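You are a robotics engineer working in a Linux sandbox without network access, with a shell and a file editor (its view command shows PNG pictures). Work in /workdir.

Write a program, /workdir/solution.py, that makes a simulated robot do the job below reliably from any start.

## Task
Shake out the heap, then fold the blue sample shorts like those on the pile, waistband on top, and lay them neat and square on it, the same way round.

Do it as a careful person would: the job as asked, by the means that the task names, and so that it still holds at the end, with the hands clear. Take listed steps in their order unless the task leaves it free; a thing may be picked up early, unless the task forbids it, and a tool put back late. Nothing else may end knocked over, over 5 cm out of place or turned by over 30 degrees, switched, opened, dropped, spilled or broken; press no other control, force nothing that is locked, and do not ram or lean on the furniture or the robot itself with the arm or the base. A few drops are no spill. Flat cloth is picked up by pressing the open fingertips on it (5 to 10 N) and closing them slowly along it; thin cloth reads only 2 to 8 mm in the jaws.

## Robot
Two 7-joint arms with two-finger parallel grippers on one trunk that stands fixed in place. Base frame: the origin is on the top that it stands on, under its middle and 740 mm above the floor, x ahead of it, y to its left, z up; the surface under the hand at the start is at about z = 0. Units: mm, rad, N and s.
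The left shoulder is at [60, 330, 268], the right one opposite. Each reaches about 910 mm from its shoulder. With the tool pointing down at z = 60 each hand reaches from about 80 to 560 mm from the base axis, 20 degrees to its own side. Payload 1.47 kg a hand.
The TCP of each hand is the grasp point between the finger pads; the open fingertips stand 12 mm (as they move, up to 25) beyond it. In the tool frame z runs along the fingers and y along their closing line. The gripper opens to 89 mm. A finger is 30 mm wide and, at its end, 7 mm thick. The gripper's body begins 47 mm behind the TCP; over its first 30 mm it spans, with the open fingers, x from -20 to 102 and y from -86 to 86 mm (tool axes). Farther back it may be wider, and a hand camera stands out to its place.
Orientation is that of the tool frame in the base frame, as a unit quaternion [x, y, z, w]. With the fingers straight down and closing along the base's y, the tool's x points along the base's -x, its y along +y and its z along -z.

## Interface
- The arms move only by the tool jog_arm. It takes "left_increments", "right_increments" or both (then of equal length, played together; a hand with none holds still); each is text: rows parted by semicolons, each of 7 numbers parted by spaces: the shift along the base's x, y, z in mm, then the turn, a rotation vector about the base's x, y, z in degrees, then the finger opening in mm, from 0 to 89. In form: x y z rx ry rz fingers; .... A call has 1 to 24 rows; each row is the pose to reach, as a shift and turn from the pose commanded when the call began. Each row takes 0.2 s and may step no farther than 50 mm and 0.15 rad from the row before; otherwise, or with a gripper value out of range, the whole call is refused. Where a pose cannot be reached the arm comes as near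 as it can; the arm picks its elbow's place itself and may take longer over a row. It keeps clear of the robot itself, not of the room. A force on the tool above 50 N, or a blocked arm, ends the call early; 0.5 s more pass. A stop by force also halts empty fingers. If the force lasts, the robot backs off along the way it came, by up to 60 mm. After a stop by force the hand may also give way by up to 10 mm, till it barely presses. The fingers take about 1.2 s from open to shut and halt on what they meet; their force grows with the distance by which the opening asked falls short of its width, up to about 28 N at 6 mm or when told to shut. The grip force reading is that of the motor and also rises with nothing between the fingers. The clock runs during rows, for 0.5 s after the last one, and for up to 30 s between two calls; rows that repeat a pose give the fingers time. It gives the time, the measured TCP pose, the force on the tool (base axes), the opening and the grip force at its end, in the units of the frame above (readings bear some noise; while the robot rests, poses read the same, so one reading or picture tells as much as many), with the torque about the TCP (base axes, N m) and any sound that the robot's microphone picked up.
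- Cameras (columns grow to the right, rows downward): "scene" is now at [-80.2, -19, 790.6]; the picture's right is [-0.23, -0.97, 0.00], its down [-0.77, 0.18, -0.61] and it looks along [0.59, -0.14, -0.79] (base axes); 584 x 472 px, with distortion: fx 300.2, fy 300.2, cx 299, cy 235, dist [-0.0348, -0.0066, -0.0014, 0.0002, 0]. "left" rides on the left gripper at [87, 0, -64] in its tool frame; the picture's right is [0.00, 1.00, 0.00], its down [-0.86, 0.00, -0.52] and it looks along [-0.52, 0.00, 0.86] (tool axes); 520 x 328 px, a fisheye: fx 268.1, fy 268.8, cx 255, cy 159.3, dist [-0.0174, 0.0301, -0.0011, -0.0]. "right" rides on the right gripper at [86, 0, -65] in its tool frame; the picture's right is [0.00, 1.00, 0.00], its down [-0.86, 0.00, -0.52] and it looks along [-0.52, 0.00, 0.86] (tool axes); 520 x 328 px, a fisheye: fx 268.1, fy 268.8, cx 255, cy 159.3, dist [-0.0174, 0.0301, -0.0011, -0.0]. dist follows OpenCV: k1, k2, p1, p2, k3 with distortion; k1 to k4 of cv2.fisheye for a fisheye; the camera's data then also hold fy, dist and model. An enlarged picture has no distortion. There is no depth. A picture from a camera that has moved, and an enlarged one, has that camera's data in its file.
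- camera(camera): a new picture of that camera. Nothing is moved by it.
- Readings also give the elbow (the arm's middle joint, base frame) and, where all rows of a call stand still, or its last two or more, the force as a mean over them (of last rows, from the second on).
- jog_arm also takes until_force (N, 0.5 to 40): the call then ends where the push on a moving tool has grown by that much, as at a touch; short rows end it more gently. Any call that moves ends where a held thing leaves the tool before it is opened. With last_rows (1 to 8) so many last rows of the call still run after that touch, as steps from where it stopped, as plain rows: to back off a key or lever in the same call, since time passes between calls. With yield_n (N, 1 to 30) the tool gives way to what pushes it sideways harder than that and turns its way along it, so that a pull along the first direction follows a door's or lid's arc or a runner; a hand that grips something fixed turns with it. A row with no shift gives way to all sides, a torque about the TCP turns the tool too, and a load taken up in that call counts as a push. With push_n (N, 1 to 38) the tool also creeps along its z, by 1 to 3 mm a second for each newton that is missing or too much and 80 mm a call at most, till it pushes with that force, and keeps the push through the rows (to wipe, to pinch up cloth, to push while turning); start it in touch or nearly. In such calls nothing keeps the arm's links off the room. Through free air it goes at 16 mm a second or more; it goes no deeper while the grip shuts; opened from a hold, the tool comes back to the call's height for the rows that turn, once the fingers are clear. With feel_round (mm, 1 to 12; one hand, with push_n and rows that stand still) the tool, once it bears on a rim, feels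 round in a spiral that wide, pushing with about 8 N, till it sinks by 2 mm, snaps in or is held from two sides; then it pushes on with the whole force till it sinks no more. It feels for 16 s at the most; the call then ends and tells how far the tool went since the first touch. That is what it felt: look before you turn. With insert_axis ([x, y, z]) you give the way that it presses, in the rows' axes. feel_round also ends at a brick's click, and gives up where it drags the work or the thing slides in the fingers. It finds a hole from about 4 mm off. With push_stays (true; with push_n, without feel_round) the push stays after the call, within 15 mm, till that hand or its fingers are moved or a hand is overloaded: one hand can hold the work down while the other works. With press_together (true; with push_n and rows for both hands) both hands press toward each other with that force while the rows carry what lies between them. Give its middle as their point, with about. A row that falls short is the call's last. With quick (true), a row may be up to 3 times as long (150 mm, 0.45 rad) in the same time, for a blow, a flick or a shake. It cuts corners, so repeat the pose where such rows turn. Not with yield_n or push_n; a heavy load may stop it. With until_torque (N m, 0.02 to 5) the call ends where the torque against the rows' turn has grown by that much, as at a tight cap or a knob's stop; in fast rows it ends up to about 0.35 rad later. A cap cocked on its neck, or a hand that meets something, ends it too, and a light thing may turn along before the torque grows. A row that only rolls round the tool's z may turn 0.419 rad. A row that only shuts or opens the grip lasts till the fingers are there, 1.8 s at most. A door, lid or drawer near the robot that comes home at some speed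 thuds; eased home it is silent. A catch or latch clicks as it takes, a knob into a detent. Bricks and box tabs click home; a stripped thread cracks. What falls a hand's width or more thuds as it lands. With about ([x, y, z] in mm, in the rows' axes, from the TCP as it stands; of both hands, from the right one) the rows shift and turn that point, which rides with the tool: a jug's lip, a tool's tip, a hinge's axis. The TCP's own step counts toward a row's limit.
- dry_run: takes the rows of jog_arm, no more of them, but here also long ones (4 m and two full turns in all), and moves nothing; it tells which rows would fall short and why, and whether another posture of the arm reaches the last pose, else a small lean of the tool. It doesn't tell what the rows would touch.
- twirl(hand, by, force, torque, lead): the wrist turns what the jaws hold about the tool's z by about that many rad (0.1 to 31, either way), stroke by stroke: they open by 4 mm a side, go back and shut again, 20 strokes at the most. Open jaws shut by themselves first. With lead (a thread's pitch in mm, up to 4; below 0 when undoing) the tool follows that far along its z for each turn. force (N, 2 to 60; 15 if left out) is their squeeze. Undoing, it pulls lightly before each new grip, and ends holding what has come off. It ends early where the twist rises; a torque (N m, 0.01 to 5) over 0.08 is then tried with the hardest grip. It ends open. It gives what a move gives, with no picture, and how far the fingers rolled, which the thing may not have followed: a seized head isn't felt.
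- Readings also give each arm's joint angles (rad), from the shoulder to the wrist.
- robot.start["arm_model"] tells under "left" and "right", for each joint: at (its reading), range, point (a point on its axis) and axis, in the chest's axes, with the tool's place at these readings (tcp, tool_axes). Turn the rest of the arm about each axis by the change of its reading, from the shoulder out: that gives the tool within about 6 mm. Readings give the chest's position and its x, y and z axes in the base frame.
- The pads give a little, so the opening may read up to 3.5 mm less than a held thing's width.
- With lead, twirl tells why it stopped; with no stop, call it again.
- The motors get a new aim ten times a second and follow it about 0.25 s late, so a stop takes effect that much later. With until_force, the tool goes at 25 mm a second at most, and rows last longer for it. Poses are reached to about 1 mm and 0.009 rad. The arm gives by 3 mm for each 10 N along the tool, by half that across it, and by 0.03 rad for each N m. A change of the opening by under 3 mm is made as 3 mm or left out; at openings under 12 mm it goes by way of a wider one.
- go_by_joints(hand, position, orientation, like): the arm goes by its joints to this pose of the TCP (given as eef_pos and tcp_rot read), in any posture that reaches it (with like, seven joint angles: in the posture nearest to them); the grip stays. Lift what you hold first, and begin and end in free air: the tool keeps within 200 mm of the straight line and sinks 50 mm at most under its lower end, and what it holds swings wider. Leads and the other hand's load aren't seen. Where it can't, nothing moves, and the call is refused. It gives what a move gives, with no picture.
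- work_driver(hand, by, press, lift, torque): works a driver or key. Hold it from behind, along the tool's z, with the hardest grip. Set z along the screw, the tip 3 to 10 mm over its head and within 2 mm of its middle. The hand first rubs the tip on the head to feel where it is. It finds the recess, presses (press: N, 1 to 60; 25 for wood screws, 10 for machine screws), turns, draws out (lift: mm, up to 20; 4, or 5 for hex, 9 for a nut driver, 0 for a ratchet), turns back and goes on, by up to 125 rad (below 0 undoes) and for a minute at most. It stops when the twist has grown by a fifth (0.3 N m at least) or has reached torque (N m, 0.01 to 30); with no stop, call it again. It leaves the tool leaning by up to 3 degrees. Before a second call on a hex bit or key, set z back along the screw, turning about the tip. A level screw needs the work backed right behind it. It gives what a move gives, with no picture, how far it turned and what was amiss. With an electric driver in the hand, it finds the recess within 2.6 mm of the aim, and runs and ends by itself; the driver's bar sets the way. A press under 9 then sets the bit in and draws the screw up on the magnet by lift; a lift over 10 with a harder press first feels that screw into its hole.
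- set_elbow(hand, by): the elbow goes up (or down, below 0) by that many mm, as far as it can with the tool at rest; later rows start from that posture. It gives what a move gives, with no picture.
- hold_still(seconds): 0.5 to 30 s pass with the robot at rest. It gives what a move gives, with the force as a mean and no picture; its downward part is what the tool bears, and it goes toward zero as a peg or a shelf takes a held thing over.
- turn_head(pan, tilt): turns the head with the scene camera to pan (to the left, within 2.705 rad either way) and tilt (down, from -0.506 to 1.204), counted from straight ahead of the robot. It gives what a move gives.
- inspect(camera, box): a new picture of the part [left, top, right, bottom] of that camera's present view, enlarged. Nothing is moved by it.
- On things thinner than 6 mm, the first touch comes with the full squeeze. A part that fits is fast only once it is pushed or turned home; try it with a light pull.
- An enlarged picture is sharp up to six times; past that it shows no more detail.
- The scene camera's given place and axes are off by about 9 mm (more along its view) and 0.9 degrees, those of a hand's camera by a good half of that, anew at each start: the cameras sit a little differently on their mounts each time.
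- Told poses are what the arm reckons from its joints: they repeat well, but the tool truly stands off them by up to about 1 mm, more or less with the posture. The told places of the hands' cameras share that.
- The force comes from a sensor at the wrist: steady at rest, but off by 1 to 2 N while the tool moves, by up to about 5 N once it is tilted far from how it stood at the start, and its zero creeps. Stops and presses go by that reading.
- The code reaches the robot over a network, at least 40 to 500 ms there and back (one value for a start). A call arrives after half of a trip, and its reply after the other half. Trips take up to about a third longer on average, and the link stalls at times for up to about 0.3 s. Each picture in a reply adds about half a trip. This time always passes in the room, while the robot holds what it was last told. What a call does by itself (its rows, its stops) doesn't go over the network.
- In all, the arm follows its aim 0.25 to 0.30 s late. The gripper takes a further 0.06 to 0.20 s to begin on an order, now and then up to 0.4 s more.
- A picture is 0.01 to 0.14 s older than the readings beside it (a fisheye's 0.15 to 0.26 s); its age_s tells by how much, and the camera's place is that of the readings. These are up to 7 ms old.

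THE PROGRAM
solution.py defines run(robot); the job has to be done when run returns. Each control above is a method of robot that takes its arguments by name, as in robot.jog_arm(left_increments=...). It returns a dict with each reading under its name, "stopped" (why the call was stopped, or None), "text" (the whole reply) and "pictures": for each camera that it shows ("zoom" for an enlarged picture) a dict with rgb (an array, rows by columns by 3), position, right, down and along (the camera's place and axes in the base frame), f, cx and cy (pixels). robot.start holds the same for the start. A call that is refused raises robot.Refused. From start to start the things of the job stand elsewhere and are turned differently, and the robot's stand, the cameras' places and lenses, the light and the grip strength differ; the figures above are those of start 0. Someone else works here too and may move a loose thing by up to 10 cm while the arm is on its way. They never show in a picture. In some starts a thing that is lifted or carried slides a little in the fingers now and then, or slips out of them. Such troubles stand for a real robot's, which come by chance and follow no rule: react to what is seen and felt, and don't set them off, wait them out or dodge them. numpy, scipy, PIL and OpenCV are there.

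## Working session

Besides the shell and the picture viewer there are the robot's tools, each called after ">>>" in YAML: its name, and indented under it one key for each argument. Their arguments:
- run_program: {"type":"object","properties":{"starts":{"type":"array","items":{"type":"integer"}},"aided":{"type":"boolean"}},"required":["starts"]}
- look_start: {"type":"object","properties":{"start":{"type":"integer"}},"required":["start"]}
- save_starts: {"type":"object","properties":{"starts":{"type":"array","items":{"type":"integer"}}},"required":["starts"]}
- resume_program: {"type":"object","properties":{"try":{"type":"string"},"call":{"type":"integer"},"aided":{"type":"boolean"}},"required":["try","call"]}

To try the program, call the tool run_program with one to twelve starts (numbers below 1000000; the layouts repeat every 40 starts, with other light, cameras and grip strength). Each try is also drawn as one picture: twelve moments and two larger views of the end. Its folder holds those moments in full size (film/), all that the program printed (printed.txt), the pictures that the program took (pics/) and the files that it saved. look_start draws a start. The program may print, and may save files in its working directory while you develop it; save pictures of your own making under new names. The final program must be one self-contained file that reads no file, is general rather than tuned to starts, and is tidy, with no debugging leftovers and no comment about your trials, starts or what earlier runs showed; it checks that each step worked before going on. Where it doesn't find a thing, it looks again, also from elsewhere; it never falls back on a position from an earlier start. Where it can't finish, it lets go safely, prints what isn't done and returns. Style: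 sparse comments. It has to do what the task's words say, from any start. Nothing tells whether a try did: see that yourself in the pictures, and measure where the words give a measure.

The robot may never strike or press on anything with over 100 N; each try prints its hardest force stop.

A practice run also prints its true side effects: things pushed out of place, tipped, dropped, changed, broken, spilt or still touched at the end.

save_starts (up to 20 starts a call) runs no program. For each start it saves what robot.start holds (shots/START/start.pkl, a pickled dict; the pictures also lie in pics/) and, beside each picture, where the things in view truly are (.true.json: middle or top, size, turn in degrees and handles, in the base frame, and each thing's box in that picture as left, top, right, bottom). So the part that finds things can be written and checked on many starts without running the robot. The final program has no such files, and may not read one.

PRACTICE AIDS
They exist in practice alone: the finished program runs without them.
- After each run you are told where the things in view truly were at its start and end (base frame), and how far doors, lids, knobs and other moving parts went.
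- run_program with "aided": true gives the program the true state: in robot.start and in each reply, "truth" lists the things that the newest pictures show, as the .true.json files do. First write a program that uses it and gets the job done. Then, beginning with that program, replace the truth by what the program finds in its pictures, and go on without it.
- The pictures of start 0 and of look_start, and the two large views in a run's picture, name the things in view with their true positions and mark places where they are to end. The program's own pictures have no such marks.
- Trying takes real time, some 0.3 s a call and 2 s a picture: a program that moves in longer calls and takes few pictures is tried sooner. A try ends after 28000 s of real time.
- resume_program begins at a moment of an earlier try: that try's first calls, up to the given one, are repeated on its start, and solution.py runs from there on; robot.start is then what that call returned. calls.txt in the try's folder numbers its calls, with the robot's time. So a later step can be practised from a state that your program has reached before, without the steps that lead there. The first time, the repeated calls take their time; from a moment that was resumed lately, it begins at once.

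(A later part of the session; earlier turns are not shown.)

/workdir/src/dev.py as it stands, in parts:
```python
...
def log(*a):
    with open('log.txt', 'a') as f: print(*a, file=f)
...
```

```bash
cd /workdir; sed -n 1,420p src/e_job.py
```

```text
# ---------------------------------------------------------------- the job

INSET = 16          # how far inside an edge the fingers close
FOLD = 222          # from the waistband to the crosswise fold
MAX_STEPS = 40
PACKET = np.array([259., 230.])
HEM_SPAN = 480
TRAIL = 260         # how far behind the hands the lowest part comes to lie
STRIP = np.array([(0, -40), (250, -100), (520, -80), (520, 80), (250, 100), (0, 40)], float)
WAY_DOWN = ((100, 265, 40), (55, 170, 35), (-66, 78, 25), (-101, 72, 22))   # y on the pile, height, lean


class Job:
    """Each step looks at the lying shorts, does one thing and returns the next step with the frame it left them in."""

    def __init__(self, robot):
        self.robot, self.arms = robot, Arms(robot)
        self.pile = None
        self.holds, self.missed, self.released = [], [], []

    def get_ready(self):
        arms = self.arms
        arms.unwind('left', (450, 300, 300))
        start, rotation = arms.position('right'), arms.rotation('right')
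        clear = np.array([600., -400., 330.])
        arms.jog({'right': [(start + (clear - start) * t, rotation, OPEN) for t in (1 / 3, 2 / 3, 1, 1)]}, quick=True)
        arms.unwind('right', clear)
        self.eye = Eye(self.robot)
        for spots in (((560, 20, 190), (560, -330, 190)), ((430, 250, 170), (430, -150, 220)), PARKED.values()):
            arms.move({h: [(p, bearing(h, p), 0, OPEN)] for h, p in zip(HANDS, spots)}, step=120, hold=2)
            for hand in HANDS:
                self.eye.sight_fingers(arms.position(hand), arms.rotation(hand), arms.width(hand))
        self.eye.calibrate()
        log('fix', np.degrees(self.eye.fix[:3]) * 10, self.eye.fix[3:], len(self.eye.sightings))  # DEV

    def search(self, look, thing):
        """What a look finds; failing that, it looks again with the head turned."""
        found = look()
        for gaze in (*GAZES[1:], GAZES[0]):
            if found:
                break
            self.eye.turn(*gaze)
            found = look()
        if not found:
            raise Stuck(f'{thing} could not be found')
        return found

    def survey(self):
        """Finds the table and the pile, or sees that the pile still lies where it did."""
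        cam = self.eye.whole()
        blue, green, red = colours(cam, self.eye.tint)
        bare = largest(from_above(cam, green | blue, 0))
        table = self.arms.table = self.arms.table or Table(bare)
        pile = from_above(cam, red, 34) & (table.local(MAP_XY) > 0).all(-1)
        pile = cv2.morphologyEx(pile.astype(np.uint8), cv2.MORPH_OPEN, disc(4)) > 0
        if self.pile:
            moved = (pile & (self.room.pile < -18)) | (from_above(cam, green, 34) & (self.room.pile > 18))
            if moved.sum() * CELL ** 2 < 1200:
                return self.pile
            frames = [Frame(self.pile.point(x, y), self.pile.yaw + turn)
                      for x, y in np.mgrid[-120:121:15, -120:121:15].reshape(2, -1).T for turn in range(-32, 33, 8)]
        elif pile.any():
            frames = frames_over(largest(pile), FOLDED, range(0, 360, 4))
        else:
            return None
        frame, misfit = fit_outline(pile, FOLDED, frames, hidden=from_above(cam, blue, 34))
        log('table', table.origin, table.yaw, table.wall, 'pile', frame.origin, frame.yaw, misfit)  # DEV
        if misfit > 8:
            return self.pile
        self.pile, self.room = frame, Room(self.arms, bare, frame)
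        self.cam0 = cam; save_job(self)  # DEV
        return frame

    def lying(self):
        surface = np.dstack([MAP_XY, self.room.ground + 7])
        return self.search(lambda: self.eye.shape(surface, self.room.view), 'the shorts')

    def hanging(self):
        """Points of the hanging cloth: their depth under the hands and their offset to the left."""
        hands = self.arms.shut()
        top = np.mean([self.arms.position(h) for h in hands], 0)
        left = self.arms.middle().y if len(hands) == 2 else way(heading(top - self.eye.told['position']) + 90)
        grid = np.stack(np.mgrid[40:600:5, -280:281:5], -1)
        surface = top + grid @ np.array([-UP, left])
        cam = self.eye.close_up(surface[::8, ::8].reshape(-1, 3))
        points = grid[largest(sample(cam, colours(cam, self.eye.tint)[0], surface) > 0.5)]
        if len(points) < 300:
            raise Retry('the shorts do not hang in view')
        return points

    def pinch(self, spots):
        """Pinches at {hand: (point, face)}, and remembers where the fingers came up empty."""
        try:
            self.arms.pinch({h: (self.room.on_ground(p), face, 44) for h, (p, face) in spots.items()})
        except Missed:
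            self.missed += [p for h, (p, _) in spots.items() if not self.arms.holds(h)]
            raise
        self.missed = []

    def misses_near(self, points):
        return sum((np.linalg.norm(points - p, axis=1) < 70 for p in self.missed), np.zeros(len(points)))

    def pinch_spots(self, shape, bulk):
        """For each place on the outline: where to pinch it, and a surcharge. A thick heap seems larger than it is."""
        far = np.maximum(0, -(shape.inward * unit(shape.edge - self.eye.told['position'][:2])).sum(1))
        misses = self.misses_near(shape.edge)
        spots = shape.edge + (INSET + 6 * far + bulk * (8 + 22 * far) + 12 * misses)[:, None] * shape.inward
        spots, deeper = self.room.off_edges(spots, shape.inward)
        return spots, 25 * misses + 0.7 * deeper

    def shake_out(self, widest):
        """Lifts the cloth over the table with both hands, draws it taut, shakes it and eases it to that span."""
        arms = self.arms
        needs = dict(under=[(0, 0)], holds=[level(45, widest + 60, 520), level(-45, widest + 60, 440)])
        _, place = self.room.arrange([(None, yaw, (yaw / 15) ** 2, needs) for yaw in range(-40, 41, 10)])
        arms.lift(160, step=80)
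        arms.across(place, [level(0, min(arms.span(), widest), 520)], step=80, hold=1)
        arms.stretch(widest + 80)
        arms.shake(ease=max(0, arms.span() - widest))
        snap_hang(self)  # DEV

    def lay(self, ways, step, drift=0, **needs):
        """Takes the cloth that hangs from both hands along the best of the ways down, toward the robot, and lets go.

        Each way is a list of (x, z) with further needs. The frame returned has its x toward the trailing edge."""
        arms, options = self.arms, []
        for way_down, more in ways:
            stations = [level(x, min(arms.span(), 390 + x), z) for x, z in way_down]
            options += [(stations, yaw, (yaw / 20) ** 2, dict(needs, holds=stations, **more)) for yaw in range(-60, 61, 6)]
        (start, *way_down), place = self.room.arrange(options)
        log('lay', start['left'], place.origin, place.yaw)  # DEV
        arms.across(place, [{h: at(p, 470) for h, p in start.items()}, start], step=70, hold=4)
        arms.across(place, [self.room.raised(place, station) for station in way_down], step=step)
        self.released = [arms.position(h) for h in HANDS]
        arms.let_go(HANDS, -drift * place.x)
        return place

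    def lay_strip(self, length, face=0):
        """Draws the cloth that hangs from one hand onto the table, so quickly that its tip does not tuck under."""
        arms, (hand,) = self.arms, self.arms.shut()
        reach, options = min(length, 500) - 35, []
        for scale, haste in ((1, 0), (0.85, 30)):
            start = scale * min(length + 85, 540)
            stations = [{hand: (x, 0, z)} for x, z in ((start, length + 40), (start - 95, length + 5), (60, 95), (0, LOW))]
            needs = dict(cloth=scatter(STRIP) * [reach / 500, 1], pairs=[[(10, 0), (reach - 15, 0)]], holds=stations)
            options += [(stations, yaw, haste, needs) for yaw in range(-180, 180, 10)]
        (start, first, *way_down), place = self.room.arrange(options)
        log('lay strip', round(length), place.origin, place.yaw)  # DEV
        move = partial(arms.lead, place, face=place.yaw + face)
        move([{hand: at(start[hand], max(length + 40, min(470, arms.position(hand)[2])))}, start], step=70, hold=4)
        move([first, self.room.raised(place, way_down[0])], step=112)
        move([self.room.raised(place, way_down[1])], step=30)
        self.released = [arms.position(hand)]
        arms.let_go([hand])
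        return place

    def hang_by_one(self, shape, wish, bulk):
        """Lets the cloth hang from one point, so that it untangles, and lays it in a strip."""
        arms = self.arms
        spots, cost = self.pinch_spots(shape, bulk)
        cost = np.array([cost + wish + self.room.lone_cost(hand, spots) for hand in HANDS])
        which, i = np.unravel_index(np.argmin(cost), cost.shape)
        hand, inward = HANDS[which], heading(shape.inward[i])
        log('take one %.2f' % shape.share, hand)  # DEV
        snap_shape(shape, 'lie', [spots[i]])  # DEV
        face = easy_face(hand, spots[i], inward)
        needs = dict(under=[(0, 0)], holds=[{hand: (0, 0, z)} for z in (600, 500)])
        _, place = self.room.arrange([(None, 0, 0, needs)], near=(520, -100))
        self.pinch({hand: (spots[i], face)})
        self.holds.append('one')
        arms.lift(200, step=80)
        arms.lead(place, [{hand: (0, 0, 600)}], face, step=80, hold=1)
        arms.shake()
        snap_hang(self)  # DEV
        return self.open_out, self.lay_strip(np.clip(self.hanging()[:, 0].max(), 250, 560), face - inward)

    def hang_by_two(self, shape, wishes):
        """Lets the cloth hang from two corners and lays it so that the next two come to lie within reach."""
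        spots, cost = self.pinch_spots(shape, 0.2)
        some = np.arange(0, len(spots), 3)
        left, right = (some[k].ravel() for k in np.indices((len(some),) * 2))
        cost = (np.minimum(wishes[0][left] + wishes[1][right], wishes[1][left] + wishes[0][right])
                + cost[left] + cost[right] + self.room.pair_cost(spots[left], spots[right]))
        pair = left[np.argmin(cost)], right[np.argmin(cost)]
        log('take two %.2f' % shape.share, round(gap(*spots[list(pair)])))  # DEV
        snap_shape(shape, 'lie', spots[list(pair)])  # DEV
        self.pinch({h: (spots[i], easy_face(h, spots[i], heading(shape.inward[i]))) for h, i in zip(HANDS, pair)})
        self.holds.append('two')
        self.shake_out(HEM_SPAN)
        points = self.hanging()
        depth, y = points.T
        length, low = min(depth.max(), 350), y[depth > depth.max() - 90]
        pairs = [[(TRAIL, 125), (TRAIL, -125)]]
        if np.ptp(low) < 200:
            pairs.append([(TRAIL, low.mean()), (10, -np.sign(low.mean()) * 195)])
        # Drawn in over the table's edge, the lowest part cannot tuck under.
        ways = [([(x, 420), (x, length - 115), (70, length - 115), (0, LOW)],
                 dict(beyond=[(x - 60, y) for y in (-130, 0, 130)])) for x in range(380, 570, 60)]
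        cloth = points[::len(points) // 60] * [(TRAIL + 20) / depth.max(), 1]
        return self.open_out, self.lay(ways, 42, cloth=cloth, pairs=pairs)

    def waist_hold(self, shape):
        """Where left and right pinch the ends of the waistband and to which side the legs lie, or None."""
        ends = shape.waistband()
        repeats = len(list(takewhile('waist'.__eq__, self.holds[::-1])))
        if ends is None or shape.share < (0.46, 0.75, 0.85, np.inf)[repeats] or self.misses_near(ends).max() > 1:
            return None
        along = unit(ends[1] - ends[0])
        down, inward = along @ [[0, 1], [-1, 0]], np.array([along, -along])
        self.variant = V = (int(self.pile.origin[0]) + len(self.holds)) % 3
        spots = ends + (18, 26, 18)[V] * inward + (24, 9, 13)[V] * down + 10 * self.misses_near(ends)[:, None] * (inward + down)
        spots, _ = self.room.off_edges(spots, inward)
        cost, side = min((self.room.pair_cost(*spots[::side]), side) for side in (1, -1))
        log('waist cost', round(cost), round(gap(*ends)), round(gap(*spots)))  # DEV
        return (spots[::side], side) if cost < 200 and gap(*spots) > 175 else None

    def spread(self, shape, spots, side):
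        """Takes both ends of the waistband and draws the shorts out flat, the same side up."""
        log('take waist %.2f' % shape.share, round(gap(*spots)), 'side', side)  # DEV
        snap_shape(shape, 'lie', spots)  # DEV
        hold = {h: at(p, 0) for h, p in zip(HANDS, spots)}
        faces = line_faces([hold, {h: np.array(p) for h, p in level(400, 260, 0).items()}])
        V = self.variant; log('variant', V)
        if V == 1:
            faces = {h: easy_face(h, hold[h], faces[h] + 90) for h in HANDS}
        self.pinch({h: (p, faces[h]) for h, p in zip(HANDS, spots)})
        self.holds.append('waist')
        self.shake_out(300)
        last = ((35, 80), (35, 80), (20, 58))[V] if side < 0 else (0, LOW)
        return self.halve, self.lay([([(460, 415), (365, 380), (70, 105), last], {})], 28, 45 * (side < 0), cloth=scatter(WHOLE) - [25, 0],
                                    pairs=[[(-10, 0), (320, 0)]], bare=[(320, y) for y in (-70, 0, 70)])

    def open_out(self, shape, frame):
        """Works from corner to corner: what hung lowest is a corner, and hung by both hems the waistband is free."""
        hold = self.waist_hold(shape)
        if hold:
            return self.spread(shape, *hold)
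        dull = 250 * np.maximum(0, shape.fill - 0.29)
        if frame is None:
            self.holds = []
            return self.hang_by_one(shape, dull, np.clip((0.55 - shape.share) / 0.25, 0, 1))
        x, y = frame.local(shape.edge).T
        low = dull + 70 * maximum_filter1d(shape.band, 31, mode='wrap') - x
        lowest = shape.edge[np.argmin(low)]
        kept = max(self.released, key=lambda p: gap(p, lowest))
        log('length', round(gap(kept, lowest)))  # DEV
        untangled = self.holds[::-1].index('one') if 'one' in self.holds else len(self.holds)
        if untangled > 4 or gap(kept, lowest) < (440 if self.holds == ['one'] else 370):
            return self.hang_by_one(shape, low, 0.2)
        if self.holds[-1] == 'waist':
            return self.hang_by_two(shape, (low - y, low + y))
        return self.hang_by_two(shape, (low, dull + 0.7 * np.linalg.norm(shape.edge - kept[:2], axis=1)))

    def close_legs(self, frame, hems):
        """Slides the inner hem corner of one leg up to that of the other; returns the y of their joint."""
        corners = frame.local(hems)
        mover = np.argmax(np.linalg.norm(corners - [corners[:, 0].max(), 0], axis=1))
        side = (1, -1)[mover]
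        x, y = corners[1 - mover]
        joint = y if abs(y) < 35 else 0
        spot = frame.world(corners[mover] + [-25, side * 25])
        hand = min(HANDS, key=lambda h: self.room.pinch_cost(h, spot[:2]))
        shift = frame.point(max(x, corners[mover, 0]), joint + side * 8) - at(hems[mover], 0)
        self.arms.slide(hand, self.room.on_ground(spot), easy_face(hand, spot, frame.yaw), shift)
        return joint + side * 4

    def middle_line(self, shape, frame):
        """The frame of the open shorts, on the centre seam, and the inner corners of their hems."""
        left, right = (shape.corner(frame.point(-15, y), 55) for y in (145, -145))
        frame = Frame((left + right) / 2, heading(left - right) - 90)
        frame = shape.stitches.centre_seam(frame) or frame
        return Frame(frame.point(shape.crossing(frame, 0), 0), frame.yaw)

    def halve(self, shape, frame):
        """Lifts the open shorts by their middle line, so that the halves hang together, and lays them down."""
        joint = None
        for slides in range(4):
            frame = self.middle_line(shape, frame)
            hems = shape.inner_hems(frame, joint)
            x, y = frame.local(hems).T
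            snap_shape(shape, 'open', hems, lines=[frame.world(WHOLE)])  # DEV
            log('hems', x, y)  # DEV
            if shape.share < 0.72 or x.min() < 300 or x.max() < 330 or np.abs(y).max() > 130:
                raise Retry('the shorts do not lie flat')
            if 'halve' in _STOP: return None, None  # DEV
            if gap(*hems) < 26:
                break
            if slides == 3:
                raise Retry('the legs do not stay together')
            joint = self.close_legs(frame, hems)
            shape = self.lying()
        top = frame.local(shape.waist)
        top = top[(np.abs(top) < [45, 30]).all(1), 0]
        waist = frame.point(INSET + max(0, np.median(top) if len(top) > 9 else 0), 0)
        return self.stack, self.hang_halves(waist, frame.point(x.min() - 26, y.mean()))

    def hang_halves(self, waist, legs):
        arms, hold = self.arms, Frame((20, 10), 8)

        def stations(hands, span):
            return [{h: hold.point(x, y, z) for h, x in zip(hands, (0, span))}
                    for y, z in ((280, 260), (45, LOW + 5), (0, LOW))]

        options = []
        for hands, side in ((HANDS, -1), (HANDS[::-1], 1)):
            pinch = self.room.pair_cost(*(waist[:2], legs[:2])[::-side])
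            needs = dict(cloth=scatter(HALF), grips=[(FOLD, 195), (FOLD, 22)], holds=stations(hands, 335))
            options += [(hands, yaw, pinch + (wrap(yaw + 90 - self.pile.yaw) / 20) ** 2, needs)
                        for yaw in range(0, side * 121, side * 10)]
        hands, frame = self.room.arrange(options)
        spots = {h: self.room.on_ground(p) for h, p in zip(hands, (waist, legs))}
        faces = line_faces([spots] + [{h: frame.point(*s[h]) for h in HANDS} for s in stations(hands, 335)])
        arms.pinch({h: (spots[h], faces[h], opening) for h, opening in zip(hands, (44, 65))})
        log('widths waist %.1f legs %.1f' % tuple(arms.width(h) for h in hands))  # DEV
        arms.lift(200)
        start = stations(hands, arms.span())[0]
        arms.across(frame, [{h: at(p, 380) for h, p in start.items()}])
        arms.stretch(380)
        arms.shake()
        start, *way_down = stations(hands, arms.span())
        arms.across(frame, [start], hold=5)
        arms.across(frame, [self.room.raised(frame, s) for s in way_down], step=25)
        arms.let_go(HANDS)
        return frame

    def stack(self, shape, frame):
        """Lifts the halved shorts by the crosswise fold and draws them onto the pile, waistband on top."""
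        arms, pile = self.arms, self.pile
        frame, misfit = fit_outline(shape.mask, HALF, frames_over(shape.mask, HALF, frame.yaw + np.arange(-30, 31, 5)))
        astray = -lookup(depth_map(polygon_mask(frame.world(HALF))), shape.edge).min()
        fold = FOLD + np.median([shape.crossing(frame, y) for y in range(20, 121, 20)])
        x, y = frame.local(shape.cells).T
        inner, outer = np.percentile(y[np.abs(x - fold) < 15], [0.5, 99.5])
        # A slightly slanted fold swings legs that lie too narrow outward.
        slant = np.clip((254 - np.percentile(y, 99.9)) / 3.3, 0, 5)
        spots = {'left': self.room.on_ground(frame.point(fold + slant, outer - 26)),
                 'right': self.room.on_ground(frame.point(fold - slant, inner + 20))}
        log('half misfit %.1f astray %d fold %d width %d %d slant %.1f' % (misfit, astray, fold, inner, outer, slant))  # DEV
        snap_half(self, frame, shape=shape)  # DEV
        if misfit > 10 or astray > 35:
            raise Retry('the halves do not lie on each other')
        span = gap(*spots.values())

        def station(y, z):
            return {'left': (span - 104, y - slant, z), 'right': (-104, y + slant, z)}

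        stations = [station(y, z) for y, z, _ in WAY_DOWN]
        leans = [lean * pile.y for *_, lean in WAY_DOWN]
        faces = line_faces([spots] + [{h: pile.point(*s[h]) for h in HANDS} for s in stations])
        arms.pinch({h: (spots[h], faces[h], 58) for h in HANDS})
        arms.lift(320, step=40)
        pile = self.survey()
        arms.across(pile, [station(-60, 340)], step=40, hold=3)
        arms.across(pile, [station(WAY_DOWN[0][0], 310), stations[0]], leans[:1] * 2, step=30, hold=5)
        arms.across(pile, stations[1:], leans[1:], step=20)
        arms.let_go(HANDS)
        return self.inspect, pile

    def packet(self):
        surface = np.dstack([MAP_XY, np.full(MAP_XY.shape[:2], PILE_TOP + 15)])
        return self.eye.shape(surface, self.room.pile > -90, thickness=18)

    def inspect(self, shape, _):
        shape = self.packet()
        snap_packet(self, shape)  # DEV
        xy = self.pile.local(shape.cells)
        low, high = xy.min(0), xy.max(0)
        off = np.abs([low + PACKET / 2, high - PACKET / 2, high - low - PACKET]).max()
        frame, misfit = fit_outline(shape.mask, FOLDED, [self.pile])
        astray = -lookup(depth_map(polygon_mask(frame.world(FOLDED))), shape.edge).min()
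        log('packet off %d misfit %.1f astray %d turn %.1f' % (off, misfit, astray, frame.yaw - self.pile.yaw))  # DEV
        return None, None

    def put_down(self):
        """Gets whatever still hangs from a hand safely onto the table, and clears the hands."""
        arms = self.arms
        holding = [h for h in HANDS if arms.holds(h)]
        if all(arms.position(h)[2] < 110 and lookup(self.room.top, arms.position(h)) > 0 for h in holding):
            return arms.let_go(HANDS)
        hand = max(holding, key=arms.width)
        arms.let_go([OTHER[hand]])
        self.holds = ['one']
        arms.lift(max(300, arms.position(hand)[2]))
        return self.lay_strip(520)

    def work(self):
        self.get_ready()
        step, frame, misses = self.open_out, None, 0
        for _ in range(MAX_STEPS):
            self.search(self.survey, 'the pile')
            log('STEP', step.__name__, 'after call', _CALLS[0], 't', self.arms.last['clock'])  # DEV
            if self.arms.last['clock'] > _LIMIT[0] and step == self.open_out: return  # DEV
            try:
                step, frame = step(self.lying(), frame)
                misses = 0
            except (Retry, self.robot.Refused) as trouble:
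                print(f'Trying again: {trouble}.')
                log('RETRY', trouble)  # DEV
                strip = self.put_down()
                misses += 1
                if not isinstance(trouble, Missed) or misses > 2:
                    step, frame = self.open_out, strip or (frame if step == self.halve else None)
            if step is None:
                return
        raise Stuck('the shorts did not come to lie neatly')


def run(robot):
    robot = Counted(robot)  # DEV
    job = Job(robot)
    try:
        job.work()
    except (Stuck, Retry, robot.Refused) as trouble:
        print(f'Not done: the shorts are not folded on the pile, as {trouble}.')
    else:
        print('The shorts lie folded on the pile.')
```

```bash
cd /workdir; grep -n "def pinch" -A22 tmp/src_032/c_motion.py; cat tmp/sum.sh; cat tmp/t2.py; cat tmp/seq.py; cat tmp/st.py; cat tmp/ed.py; ls runs | tail -40; nproc; free -g
```

```text
216:    def pinch(self, spots):
217-        """Presses the open fingertips on the cloth and closes them slowly along it."""
218-        self.come_down(spots)
219-        widest = max(self.opening[hand] for hand in spots)
220-        widths = np.array([widest] * 3 + list(np.arange(widest, 15, -7)) + [0] * 3)
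221-        self.press({hand: np.minimum(widths, self.opening[hand]) for hand in spots})
222-        loose = [hand for hand in spots if self.last[hand + '_grip_force'] < 15 and self.holds(hand)]
223-        if loose:
224-            self.press({hand: [self.width(hand) + 7, 0, 0] for hand in loose})
225-        if not all(map(self.holds, spots)):
226-            raise Missed('a pinch came up empty')
227-
228-    def slide(self, hand, p, face, shift):
229-        """Presses the shut fingers on the cloth and draws it over the table."""
230-        self.come_down({hand: (p, face, 0)})
231-        steps = [0] * 4 + list(np.linspace(0, 1, 2 + int(np.linalg.norm(shift) / 12))) + [1]
232-        self.jog({hand: [(self.position(hand) + t * shift, self.rotation(hand), 0) for t in steps]}, push_n=5)
233-        self.park([hand])
234-
235-    def holds(self, hand):
236-        return self.opening[hand] == 0 and self.width(hand) > 0.6
237-
238-    def check_hold(self, hands):
#!/bin/bash
# one-line story of each try of a batch
cd /workdir
for d in $(ls -d runs/$1_start* | sort -t t -k3 -n); do echo "== $d"; grep -E "^(STEP|RETRY|take|HANG|lay |variant|BLOCKED|widths|hems|half mis|end box|end true|packet|twists)" $d/log.txt | sed -E 's/STEP open_out after call ([0-9]+) t ([0-9]+)\.[0-9]/o\1/; s/STEP ([a-z]+) after call ([0-9]+) t ([0-9]+)\.[0-9]/\U\1\E@\2 t\3/; s/take share //; s/ cost -?[0-9]+ len / L/; s/ \[0 0\]//; s/ +/ /g; s/\.\]/]/g; s/\. / /g; s/\[ /[/g' | tr '\n' ';' | sed 's/;/; /g'; echo; done
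exec(open('/workdir/tmp/st.py').read().split("if __name__")[0])
import os
cache='/workdir/tmp/shapes.pkl'
S=pickle.load(open(cache,'rb')) if os.path.exists(cache) else {}
for f in sorted(glob.glob('/workdir/runs/02[59]_*/v*.pkl')+glob.glob('/workdir/runs/03*/v*.pkl')):
    if f not in S and (f.endswith('lie.pkl') or f.endswith('open.pkl')):
        sh=get(f)
        if sh.share<0.36: S[f]=None; continue
        S[f]=dict(edge=sh.edge,fill=sh.fill,band=sh.band,corners=sh.corners,inward=sh.inward,share=sh.share,W=np.array([to_map(sh,p) for p in sh.truth['own_corners']]))
pickle.dump(S,open(cache,'wb'))
tp=0
for f,d in S.items():
    if d is None: continue
    sh=Shape.__new__(Shape); sh.__dict__.update(d); e=sh.waistband(); W=d['W'][2:]
    free=gap(*W)>215 and np.linalg.norm(sh.edge[:,None]-W,axis=-1).min(0).max()<25
    name=f[14:-4]
    if e is not None:
        err=min(np.linalg.norm(e-W,axis=1).max(),np.linalg.norm(e[::-1]-W,axis=1).max())
        if err<40: tp+=1
        else: print('FP',name,'%.2f'%d['share'],round(gap(*e)),round(err))
    elif free: print('miss',name,'%.2f'%d['share'],round(gap(*W)),d['band'].sum())
print(tp,len(S))
import cv2,glob,sys,numpy as np
H=int(sys.argv[1]); rows=[]
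for r in sys.argv[2:]:
    fs=[f for f in sorted(glob.glob(f'/workdir/runs/{r}/v*.jpg')) if f[-7:-4] in('lie','ang','ist')]
    top,bot=[],[]
    for f in fs:
        im=cv2.imread(f); im=im[40:740,50:750] if 'lie' in f else im[40:740,50:750]
        im=cv2.resize(im,(H,H),interpolation=cv2.INTER_AREA)
        if 'lie' in f:
            if len(top)>len(bot): bot.append(im*0)
            top.append(im)
        else: bot.append(im)
    for k in (top,bot): rows.append(np.hstack((k+[np.zeros((H,H,3),np.uint8)]*9)[:8]))
cv2.imwrite('/workdir/tmp/a.jpg',np.vstack(rows),[1,90])
exec(open('/workdir/tmp/off.py').read())
dec=lambda c:{**c,'rgb':cv2.imdecode(c['rgb'],1)}
def get(f):
    d=pickle.load(open(f,'rb')); mask=np.unpackbits(d['mask'])[:560*650].reshape(560,650)>0
    S=d['surface']; ij=np.indices((560,650))/4
    surface=np.dstack([map_coordinates(S[...,k],ij,order=1,mode='nearest') for k in range(3)])
    sh=Shape(mask,surface,[dec(t) for t in d['tiles']]); sh.cam=dec(d['cam']); sh.truth=d['truth']
    return sh
if __name__=='__main__':
    for f in sorted(glob.glob('/workdir/runs/'+sys.argv[1])):
        sh=get(f); e=sh.waistband(); tr=sh.truth
        W=np.array([to_map(sh,p) for p in tr['own_corners'][2:]])
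        onout=np.linalg.norm(sh.edge[:,None]-W,axis=-1).min(0)
        print(f[14:],'%.2f'%sh.share,'W gap %d'%gap(*W),'off outline',onout,'|', e and ('len %d'%gap(*sh.edge[e]), np.linalg.norm(sh.edge[e][:,None]-W,axis=-1).min(1)))
def sub(p, pairs):
    s=open(p).read()
    for a,b in pairs:
        assert s.count(a)==1, (p, a, s.count(a))
        s=s.replace(a,b)
    open(p,'w').write(s)
029_start4
029_start5
029_start8
030_start0
030_start1
030_start11
030_start12
030_start22
030_start27
030_start3
030_start32
030_start35
030_start4
030_start5
030_start8
031_start0
032_start0
032_start12
032_start14
032_start2
032_start22
032_start29
032_start3
032_start33
032_start35
032_start36
032_start5
032_start9
033_start0
033_start12
033_start14
033_start2
033_start22
033_start29
033_start3
033_start33
033_start35
033_start36
033_start5
033_start9
2
               total        used        free      shared  buff/cache   available
Mem:               3           0           3           0           0           3
Swap:              0           0           0
```

```bash
cd /workdir; cat > tmp/g1.py <<'E'
import glob,re,sys
for b in sys.argv[1:]:
  for d in sorted(glob.glob(f'runs/{b}_start*')):
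    L=open(d+'/log.txt').read().split('\n')
    prev={'l':None,'r':None}; out=[]
    for i,l in enumerate(L):
        m=re.match(r'([lr]) t([\d.]+) .* w ([\d.]+) g ([\d.-]+)',l)
        if not m: 
            if l.startswith('RETRY'): out.append('|'+l[6:22]+'|')
            continue
        h,t,w,g=m[1],float(m[2]),float(m[3]),float(m[4])
        p=prev[h]
        if p and w<25 and (p[1]>30): out.append(f'{h}{w:.1f}/{g:.0f}'); p=(t,w,g,1)
        elif p and p[3]==1 and w<25: out.append(f'>{h}{w:.1f}/{g:.0f}') if p[2]<15 else None; p=(t,w,g,2)
        else: p=(t,w,g,0)
        prev[h]=p
    print(d[5:],' '.join(out))
E
python3 tmp/g1.py 032 033
```

```text
032_start0 l4.3/28 l3.9/8 r4.7/28 >l3.9/7 l3.1/28 r3.5/10 >r3.9/7 l8.2/13 r7.0/14 >l3.5/10 >r7.0/14 r0.0/23 l4.3/28 r3.9/28 l9.0/26 r6.6/20 |the hands did no|
032_start12 l4.3/28 l4.3/28 l4.3/4 r7.6/26 >l4.0/10 l6.0/19 r3.6/28 l7.6/24 l4.3/6 r7.2/23 >l3.1/28
032_start14 l6.1/7 >l4.4/28 l6.3/20 l8.0/24 r6.3/22 l5.7/6 r1.7/27 >l4.0/28 l7.6/23 r2.7/28 |one leg lies ove| l4.8/5 r4.8/6 >l4.0/8 >r4.8/9
032_start2 r5.2/28 r3.5/4 >r3.2/6 l7.5/26 r8.1/25 |the shorts do no| l2.9/5 r4.9/28 >l2.9/8 l4.3/17 r4.3/28 |the shorts do no| l4.1/28 r7.5/11 >r7.2/13
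032_start22 l6.5/24 r2.4/4 >r1.9/12 l1.6/28 r3.5/28 l2.7/28 r5.1/20 r0.0/23 l4.3/28 r4.1/8 >r4.1/6 |the hands did no| l3.2/7 >l3.2/6 |the hands did no|
032_start29 l6.4/9 >l4.8/25 l5.6/5 r6.0/9 >l4.4/15 >r5.2/24 l4.0/26 r4.0/25 l3.6/25 l8.4/23 r6.0/18 l8.0/21 l1.6/25 r8.0/25 l4.0/25
032_start3 l4.4/25 l4.8/4 r4.8/25 >l4.0/8 l3.6/25 r3.6/24 l6.4/10 r3.2/25 >l6.0/9 l3.2/25 r4.0/5 >r4.0/7
032_start33 l5.6/20 r6.4/22 l6.8/20 r3.2/28 l6.0/17 l3.6/28 r6.4/20 l4.8/20 l5.2/20 r6.4/10 >r4.4/28 l8.0/26 r2.4/28
032_start35 l7.7/16 l7.7/14 >l7.1/11 l6.5/12 r6.5/14 >l4.8/28 >r6.5/16 l3.6/4 r5.3/19 >l3.2/6 l8.0/24 r4.8/28 r0.0/22 r0.0/23 l7.7/14 r3.6/27 >l4.8/28 |the hands did no|
032_start36 r5.9/18 l7.6/27 r3.5/6 >r3.5/7 l5.1/8 >l5.1/7 l6.8/23 r6.8/9 >r4.3/27 l9.2/27 l3.2/28 r3.5/8 >r3.2/28 l6.5/7 r4.3/28 >l2.4/5 |one leg lies ove|
032_start5 r6.5/23 r5.9/9 >r4.3/28 l6.8/19 r7.1/17 l0.0/22 |a corner is not | l3.7/28 r5.9/4 >r4.0/10 l3.7/10 r7.1/24 >l3.1/28 l0.0/22 l0.0/23 l0.0/22 |the legs do not |
032_start9 l6.8/20 l7.6/23 l4.6/26 r8.0/24 |one leg lies ove| l4.9/4 r6.1/8 >l3.0/6 >r4.9/26 l7.2/20 l4.6/15 r7.6/25
033_start0 l4.7/28 l3.5/7 r4.3/28 >l2.7/5 |the cloth slippe| r6.2/22 l1.6/28 r4.3/28 |a corner is not | l6.2/14 r4.7/28 >l4.3/28 l6.6/15 r6.6/10 >l6.2/15 >r3.9/28 l7.4/24
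033_start12 l7.2/19 l4.3/28 l4.3/28 r10.0/27 l6.8/15 r7.9/12 >r7.2/10 l0.0/22 r6.5/10 l4.0/8 >l4.0/7 >r4.3/28 |the halves do no|
033_start14 r8.0/26 r3.6/28 l4.8/5 r4.8/4 >l4.4/3 >r2.3/28 l7.1/25 r7.6/26 l0.0/21 r6.3/22 l4.0/28 l7.1/18 r8.8/28 |the hands did no|
033_start2 r4.3/28 l6.1/21 r4.3/8 >r4.1/6 l3.5/9 >l3.5/9 l8.1/14 r4.3/28 >l7.5/12 l7.2/21 l4.9/27 r6.4/15 >r4.9/28 |the shorts do no|
033_start22 l7.3/19 l6.8/17 l6.5/18 r5.9/20 l3.2/11 >l3.2/11 l6.8/23 r6.8/14 >r6.8/14 |one leg lies ove| l5.9/20 r3.5/9 >r3.2/9
033_start29 l6.8/11 >l5.2/6 |the cloth slippe| l6.8/21 l6.0/18 l4.4/16 r5.6/18 l8.4/25 r5.6/6 >r4.4/2 l5.2/16 l4.0/8 r4.8/25 >l4.0/8
033_start3 l4.4/25 l3.6/25 r4.8/25 l5.2/16 r5.2/5 >r4.4/3 l6.8/21 r3.6/25 l0.0/16 l6.4/15 r5.2/6 >l4.8/25 >r4.8/6 l7.2/23 r9.2/24
033_start33 l6.4/20 l6.4/19 l4.0/4 r3.6/28 >l2.8/28 |one leg lies ove| l5.2/7 r4.0/28 >l4.8/6 l7.2/12 >l6.8/10 l4.4/28 r7.2/12 >r7.2/12
033_start35 l6.8/23 l4.8/28 l2.7/28 r10.4/27 l6.8/11 >l4.1/4 l6.5/9 >l4.8/28 l4.1/28 r4.8/17 l1.2/28 r4.8/17
033_start36 r5.9/20 l7.3/22 r2.4/28 l2.7/4 >l2.7/3 l7.6/10 >l5.7/5 l7.3/10 r8.1/28 >l5.7/5 |the cloth slippe| l6.8/8 >l5.7/4 |the cloth slippe| l7.6/23
033_start5 r7.1/19 l7.1/18 l8.7/26 r6.5/20 l7.8/17 r6.8/8 >r6.5/6 l0.0/23 |a corner is not | l7.1/10 r4.0/28 >l6.5/8 l6.5/8 r3.7/28 >l6.5/7
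033_start9 l6.5/16 l7.2/19 l4.6/16 l7.2/23 r8.4/24 l7.6/23 l4.2/4 r6.8/14 >l4.2/3 >r6.5/14 |the cloth slippe|
```

```bash
cd /workdir; tmp/sum.sh 033 | cut -c1-1500
```

```text
== runs/033_start0
o15; take one 0.29 left; HANG W- 369 500 232 25; lay strip 470 [625 -155 0] 140.0; o31; take two 0.52 444; RETRY the cloth slipped out of the fingers; lay strip 520 [520 55 0] -100.0; o49; take one 0.39 right; HANG -H 549 23 362 501; lay strip 560 [490 85 0] -100.0; o65; take waist 0.53 187 side -1; twists [120, 73]; variant 2; HANG W- 299 149 418 37 166; lay (460, 149.7051268327174, 415) [280 -200 0] 24.0; HALVE@82 t147; RETRY a corner is not where it should be; o88; take two 0.65 319; HANG H- 407 158 28 258 247; lay (440, 203.54690491383062, 420) [310 -140 0] 30.0; o106; take two 0.62 381; HANG HW 479 353 8 143 38; lay (500, 239.86142353450668, 420) [295 -125 0] 6.0; o124; take one 0.45 left; HANG H- 11 556 540 376; lay strip 560 [685 -125 0] 150.0; o141; 
== runs/033_start2
o15; take one 0.27 right; HANG -- 476 194 66 324; lay strip 560 [505 100 0] -110.0; o31; take two 0.44 438; HANG -H 480 49 212 16 269; lay (500, 240.1001874218344, 420) [220 -110 0] 18.0; o49; take one 0.37 left; HANG -- 199 426 427 359; lay strip 440 [505 -230 0] 130.0; o66; take two 0.41 380; HANG W- 407 147 325 41 229; lay (440, 203.60002455795532, 420) [220 -80 0] 12.0; o83; take one 0.56 left; HANG H- 570 10 356 543; lay strip 560 [505 -245 0] 130.0; o102; take waist 0.56 247 side -1; twists [60, 120]; variant 1; HANG WW 234 370 286 30 42; lay (460, 117.13228632618761, 415) [190 -80 0] 6.0; HALVE@121 t231; hems [306 293] [43 -51]; RETRY the shorts do not lie flat; o129; 
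== runs/033_start3
o15; take one 0.26 left; HANG W- 365 488 215 27; lay strip 560 [490 -80 0] 100.0; o31; take two 0.49 462; HANG HW 480 355 34 208 15; lay (440, 240.4001299916454, 420) [235 -80 0] 0.0; o49; take two 0.63 455; HANG HH 482 9 30 352 364; lay (440, 241.15008293591774, 420) [235 -170 0] 6.0; o68; take waist 0.66 232 side -1; twists [60, 120]; variant 0; HANG WW 245 393 397 17 7; lay (460, 122.60025489369913, 415) [175 -95 0] 6.0; HALVE@84 t181; hems [384 383] [39 -24]; hems [384 384] [-20 -20]; twists [66, 69]; widths waist 6.4 legs 5.2; STACK@107 t237; half misfit 7.9 astray 20 fold 221 width 5 229 slant 2.2; twists [109, 31]; INSPECT@121 t270; end box [-128 -116] [112 126]; end true corners [[99, -108, 51], [99, 59, 51], [-118, 126, 41], [-124, -98, 60]] own [[99, 59, 51], [117, 34, 39], [22, 106, 79], [-6, 115, 43]] neck [-104 125] top 80.0 open 0.32; packet off 19 misfit 4.7 astray 9 turn -2.7; 
== runs/033_start5
o15; take one 0.29 right; HANG -W 273 401 228 41; lay strip 500 [445 -440 0] 80.0; o31; take one 0.40 left; HANG H- 454 34 336 433; lay strip 500 [550 -170 0] 110.0; o47; take two 0.45 453; HANG HH 482 12 36 318 323; lay (380, 241.02589591162192, 420) [295 -20 0] 42.0; o64; take waist 0.68 234 side -1; twists [60, 120]; variant 1; HANG WW 225 393 369 26 34; lay (460, 112.56398180590449, 415) [355 -260 0] 42.0; HALVE@81 t149; hems [321 340] [80 22]; RETRY a corner is not where it should be; o92; take two 0.85 340; HANG HH 483 31 13 347 346; lay (380, 241.67522111296392, 420) [295 -20 0] 42.0; o108; take two 0.72 391; HANG WH 480 336 4 195 32; lay (380, 240.01502036330973, 420) [295 -20 0] 42.0; o128; 
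== runs/033_start9
o15; take one 0.29 left; HANG -- 211 307 286 231; lay strip 355 [415 -215 0] 70.0; o31; take one 0.29 left; HANG W- 350 336 73 43; lay strip 415 [400 -230 0] 70.0; o47; take one 0.38 left; HANG -- 179 435 423 384; lay strip 470 [595 -215 0] 110.0; o63; take two 0.38 379; HANG H- 400 137 29 48 222; lay (440, 200.32240264134214, 420) [280 -35 0] 30.0; o80; take one 0.56 left; HANG -- 105 545 486 248; lay strip 560 [505 -230 0] 100.0; o99; take two 0.48 486; RETRY the cloth slipped out of the fingers; lay strip 520 [505 145 0] -80.0; o117; 
== runs/033_start12
o15; take one 0.29 left; HANG -- 236 313 285 233; lay strip 355 [325 -185 0] 60.0; o31; take one 0.32 left; HANG -- 509 34 293 459; lay strip 560 [445 -230 0] 100.0; o47; take two 0.48 457; HANG -- 475 64 62 274 223; lay (440, 237.9295536498146, 420) [265 -80 0] 30.0; o65; take waist 0.70 241 side -1; twists [60, 120]; variant 1; HANG WW 237 395 385 34 41; lay (460, 118.67304875160156, 415) [310 -230 0] 36.0; HALVE@84 t182; hems [380 376] [32 -19]; hems [378 378] [-16 -16]; twists [65, 37]; widths waist 6.5 legs 4.0; STACK@111 t238; half misfit 13.1 astray 95 fold 220 width 11 317 slant 0.0; RETRY the halves do not lie on each other; o117; 
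== runs/033_start14
o15; take one 0.29 right; HANG -W 251 401 231 48; lay strip 500 [445 130 0] -90.0; o31; take one 0.39 right; HANG -H 544 32 354 512; lay strip 560 [400 100 0] -90.0; o47; take two 0.48 491; HANG HH 482 49 31 348 345; lay (440, 241.3213884014428, 420) [295 -125 0] 30.0; o64; take waist 0.60 256 side -1; twists [60, 120]; variant 0; HANG WW 265 381 379 10 20; lay (460, 132.5239978268087, 415) [280 -185 0] 30.0; HALVE@83 t157; hems [359 389] [17 -49]; hems [362 362] [14 14]; twists [71, 50]; widths waist 6.3 legs 4.0; STACK@110 t204; half misfit 5.9 astray 22 fold 223 width 5 220 slant 4.7; twists [43, 113]; BLOCKED arms -1 {'left': (array([121., 187., 147]), np.float64(-43.676564296624676), array([-29., 6., 0])), 'right': (array([243., 68., 147]), np.float64(-43.26480216831659), array([-31., -15., 0]))}; RETRY the hands did not get where they should; lay strip 520 [715 -140 0] 170.0; o128; 
== runs/033_start22
o15; take one 0.29 left; HANG -- 229 255 238 236; lay strip 330 [325 -230 0] 50.0; o31; take one 0.33 left; HANG -- 395 437 138 67; lay strip 485 [490 -50 0] 100.0; o47; take two 0.40 422; HANG H- 458 355 16 147 76; lay (380, 229.25026717541684, 420) [250 -80 0] -6.0; o65; take one 0.45 left; HANG H- 3 555 517 373; lay strip 560 [490 -65 0] 100.0; o82; take waist 0.47 187 side 1; twists [120, 60]; variant 0; HANG H- 215 310 43 56 73; lay (460, 107.9500115794343, 415) [190 -65 0] 0.0; HALVE@99 t189; RETRY one leg lies over the other; o105; take two 0.52 335; HANG -H 459 34 111 213 312; lay (380, 229.9500054359643, 420) [250 -155 0] 0.0; o123; 
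== runs/033_start29
o15; take one 0.29 left; RETRY the cloth slipped out of the fingers; o26; take one 0.38 left; HANG H- 12 137 317 353; lay strip 415 [325 -245 0] 60.0; o43; take one 0.37 left; HANG W- 427 321 35 92; lay strip 440 [490 -230 0] 100.0; o59; take two 0.45 378; HANG HW 480 14 336 44 233; lay (440, 240.44361085293988, 420) [295 -110 0] 30.0; o76; take two 0.39 373; HANG HH 481 17 27 346 209; lay (500, 240.74198325177932, 420) [280 -185 0] 18.0; o94; take one 0.47 left; HANG W- 541 385 0 237; lay strip 560 [535 -230 0] 110.0; o111; take two 0.49 488; HANG HW 480 15 363 11 203; lay (440, 240.19475431407741, 420) [295 -110 0] 30.0; o129; 
== runs/033_start33
o15; take one 0.28 left; HANG -- 443 226 34 302; lay strip 435 [325 -245 0] 70.0; o31; take one 0.43 left; HANG H- 29 498 468 258; lay strip 485 [715 -155 0] 170.0; o48; take waist 0.52 190 side 1; twists [120, 60]; variant 2; HANG WH 301 386 50 191 8; lay (460, 150.5053155207483, 415) [295 -215 0] 30.0; HALVE@64 t114; RETRY one leg lies over the other; o72; take two 0.66 351; HANG H- 424 22 133 283 272; lay (440, 212.17759660246887, 420) [295 -125 0] 30.0; o93; take one 0.44 left; HANG W- 515 375 11 227; lay strip 560 [370 -230 0] 90.0; o112; take two 0.48 464; HANG HW 480 26 336 19 183; lay (440, 240.4522873669535, 420) [295 -125 0] 30.0; o130; 
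== runs/033_start35
o15; take one 0.29 left; HANG -- 258 253 227 239; lay strip 355 [505 -245 0] 140.0; o31; take one 0.30 left; HANG W- 469 129 36 272; lay strip 530 [490 -65 0] 100.0; o47; take two 0.50 449; HANG HW 479 17 132 31 213; lay (380, 239.70000521485187, 420) [250 -65 0] 0.0; o65; take one 0.38 left; HANG -- 228 389 328 208; lay strip 485 [445 -50 0] 90.0; o82; take one 0.32 left; HANG H- 524 20 315 488; lay strip 510 [490 -65 0] 100.0; o98; take two 0.47 489; HANG HH 481 12 10 126 272; lay (380, 240.7500830737136, 420) [250 85 0] 0.0; o116; take two 0.44 437; HANG WH 479 298 11 196 30; lay (380, 239.70000521485184, 420) [250 -170 0] 0.0; o134; 
== runs/033_start36
o15; take one 0.27 right; HANG -- 435 200 38 317; lay strip 410 [220 40 0] -70.0; o31; take two 0.41 410; HANG -- 451 98 190 55 182; lay (440, 225.55013855016804, 420) [235 10 0] -6.0; o48; take one 0.42 left; HANG -- 376 209 292 359; lay strip 435 [310 -215 0] 60.0; o65; take one 0.36 left; HANG W- 420 408 36 66; lay strip 450 [295 -200 0] 60.0; o81; take two 0.40 376; RETRY the cloth slipped out of the fingers; lay strip 520 [505 130 0] -110.0; o99; take one 0.36 left; RETRY the cloth slipped out of the fingers; o109; take one 0.34 left; HANG W- 410 349 10 71; lay strip 475 [295 -185 0] 60.0; o125; 
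```

```bash
cd /workdir; sed -n 14,86p runs/033_start3/calls.txt | cut -c1-110; grep -E "^[lr] t" runs/033_start3/log.txt | awk '{print $2, $NF}' | uniq | tr '\n' ' ' | cut -c1-1500
```

```text
14 21.7 s inspect
15 22.4 s camera
16 23.1 s inspect
17 23.8 s inspect
18 27.1 s jog_arm
19 28.6 s jog_arm
20 33.6 s jog_arm
21 35.1 s jog_arm
22 37.5 s jog_arm
23 40.3 s jog_arm
24 40.7 s inspect
25 41.4 s inspect
26 48.6 s jog_arm
27 51.0 s jog_arm
28 52.8 s jog_arm
29 54.5 s jog_arm
30 57.1 s jog_arm
31 57.6 s camera
32 58.2 s inspect
33 58.9 s inspect
34 59.5 s inspect
35 62.7 s jog_arm
36 64.1 s jog_arm
37 69.8 s jog_arm
38 71.4 s jog_arm
39 74.1 s jog_arm
40 76.9 s jog_arm
41 78.0 s jog_arm
42 80.9 s jog_arm
43 81.4 s inspect
44 82.0 s inspect
45 88.4 s jog_arm
46 93.3 s jog_arm
47 95.7 s jog_arm
48 99.0 s jog_arm
49 99.4 s camera
50 100.1 s inspect
51 100.7 s inspect
52 101.4 s inspect
53 102.0 s inspect
54 102.6 s inspect
55 105.8 s jog_arm
56 107.2 s jog_arm
57 116.3 s jog_arm
58 118.2 s jog_arm
59 120.5 s jog_arm
60 123.6 s jog_arm
61 126.4 s jog_arm
62 126.9 s inspect
63 127.5 s inspect
64 133.0 s jog_arm
65 137.9 s jog_arm
66 139.9 s jog_arm
67 143.6 s jog_arm
68 144.0 s camera
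69 144.7 s inspect
70 145.3 s inspect
71 148.3 s jog_arm
72 149.8 s jog_arm
73 155.3 s jog_arm
74 157.5 s jog_arm
75 159.8 s jog_arm
76 161.6 s jog_arm
77 162.7 s jog_arm
78 166.5 s jog_arm
79 166.9 s inspect
80 170.8 s jog_arm
81 176.0 s jog_arm
82 178.8 s jog_arm
83 181.2 s jog_arm
84 181.7 s camera
85 182.3 s inspect
86 183.0 s inspect
t5.4 3s t14.0 9s t17.2 12s t20.6 15s t27.1 24s t28.6 29s t33.6 56s t35.1 65s t37.5 79s t40.3 93s t48.6 133s t51.0 147s t52.8 156s t54.5 165s t57.1 168s t62.7 175s t64.1 179s t69.8 209s t71.4 221s t74.1 238s t76.9 251s t78.0 257s t80.9 280s t88.4 326s t93.3 363s t95.7 380s t99.0 396s t105.8 406s t107.2 411s t116.3 471s t118.2 484s t120.5 499s t123.6 512s t126.4 531s t133.0 572s t137.9 603s t139.9 615s t143.6 626s t148.3 633s t149.8 638s t155.3 672s t157.5 685s t159.8 698s t161.6 705s t162.7 709s t166.5 727s t170.8 755s t176.0 791s t178.8 811s t181.2 814s t186.9 824s t188.3 827s t191.4 845s t194.1 852s t199.7 860s t201.2 862s t211.9 960s t213.7 974s t217.0 992s t218.9 1001s t220.1 1005s t225.0 1032s t227.6 1044s t232.2 1072s t234.6 1085s t237.2 1109s t243.5 1121s t245.8 1135s t251.2 1176s t253.9 1196s t258.1 1218s t261.6 1235s t265.8 1256s t267.7 1265s t270.1 1271s 
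```

```bash
cd /workdir; grep -H -E "^(packet|end true|half misfit)" runs/0{25,26,27,28,29,30,31,32,33}*/log.txt 2>/dev/null | sed 's#runs/##; s#/log.txt##' | cut -c1-250
```

```text
025_start0:half misfit 4.5 astray 24 fold 223 width 1 223
025_start1:half misfit 6.0 astray 24 fold 225 width 2 220
025_start13:half misfit 6.0 astray 14 fold 225 width 1 228
025_start2:half misfit 5.1 astray 28 fold 224 width 4 224
026_start0:half misfit 4.5 astray 24 fold 224 width 1 223
026_start0:end true corners [[-127, -108, 47], [109, -113, 61], [117, 40, 42], [-128, 106, 53]] own [[119, 22, 46], [106, 45, 43], [13, 108, 39], [13, 103, 73]] neck [-128.  105.] top 78.0 open 0.32
026_start0:end true corners [[-126, -112, 52], [110, -123, 46], [119, 37, 41], [-120, 106, 57]] own [[121, 18, 44], [107, 41, 41], [14, 107, 38], [18, 92, 77]] neck [-119.  105.] top 82.0 open 0.32
026_start0:end true corners [[-126, -112, 52], [110, -123, 46], [119, 37, 41], [-120, 106, 57]] own [[121, 18, 44], [107, 41, 41], [15, 107, 38], [18, 93, 75]] neck [-118.  105.] top 80.0 open 0.32
027_start13:half misfit 6.0 astray 15 fold 224 width 1 228
027_start13:end true corners [[111, -100, 46], [113, 39, 41], [-125, 106, 56], [-131, -110, 54]] own [[84, 51, 46], [110, 39, 53], [26, 102, 56], [-15, 111, 45]] neck [-116.  105.] top 69.0 open 0.32
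027_start13:end true corners [[112, -100, 45], [113, 39, 41], [-125, 106, 55], [-131, -111, 49]] own [[84, 51, 46], [111, 39, 53], [26, 102, 56], [-15, 112, 45]] neck [-116.  105.] top 69.0 open 0.32
027_start13:end true corners [[112, -100, 45], [113, 39, 41], [-126, 107, 55], [-132, -110, 49]] own [[84, 52, 46], [111, 39, 53], [23, 102, 47], [-11, 112, 42]] neck [-116.  106.] top 69.0 open 0.33
029_start14:half misfit 14.9 astray 65 fold 222 width 2 263 slant 0.0
029_start22:half misfit 5.0 astray 16 fold 222 width 6 220 slant 3.5
029_start22:end true corners [[-124, -99, 49], [89, -114, 56], [127, 18, 46], [-124, 109, 57]] own [[115, 24, 46], [110, 18, 39], [5, 73, 99], [-12, 114, 46]] neck [-115.  109.] top 99.0 open 0.3
029_start22:packet off 5 misfit 5.6 astray 7 turn -2.8
029_start29:half misfit 12.5 astray 82 fold 220 width 11 303 slant 0.0
029_start29:half misfit 13.5 astray 78 fold 222 width -3 264 slant 0.0
029_start5:half misfit 6.7 astray 27 fold 220 width 5 225 slant 3.5
029_start5:end true corners [[-123, -107, 53], [102, -107, 50], [101, 46, 39], [-123, 117, 47]] own [[90, 50, 44], [100, 15, 41], [17, 104, 87], [-4, 113, 34]] neck [-123.  117.] top 87.0 open 0.32
029_start5:packet off 12 misfit 4.5 astray 10 turn 2.0
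032_start0:half misfit 7.4 astray 30 fold 222 width 1 224 slant 2.3
033_start12:half misfit 13.1 astray 95 fold 220 width 11 317 slant 0.0
033_start14:half misfit 5.9 astray 22 fold 223 width 5 220 slant 4.7
033_start3:half misfit 7.9 astray 20 fold 221 width 5 229 slant 2.2
033_start3:end true corners [[99, -108, 51], [99, 59, 51], [-118, 126, 41], [-124, -98, 60]] own [[99, 59, 51], [117, 34, 39], [22, 106, 79], [-6, 115, 43]] neck [-104.  125.] top 80.0 open 0.32
033_start3:packet off 19 misfit 4.7 astray 9 turn -2.7
```

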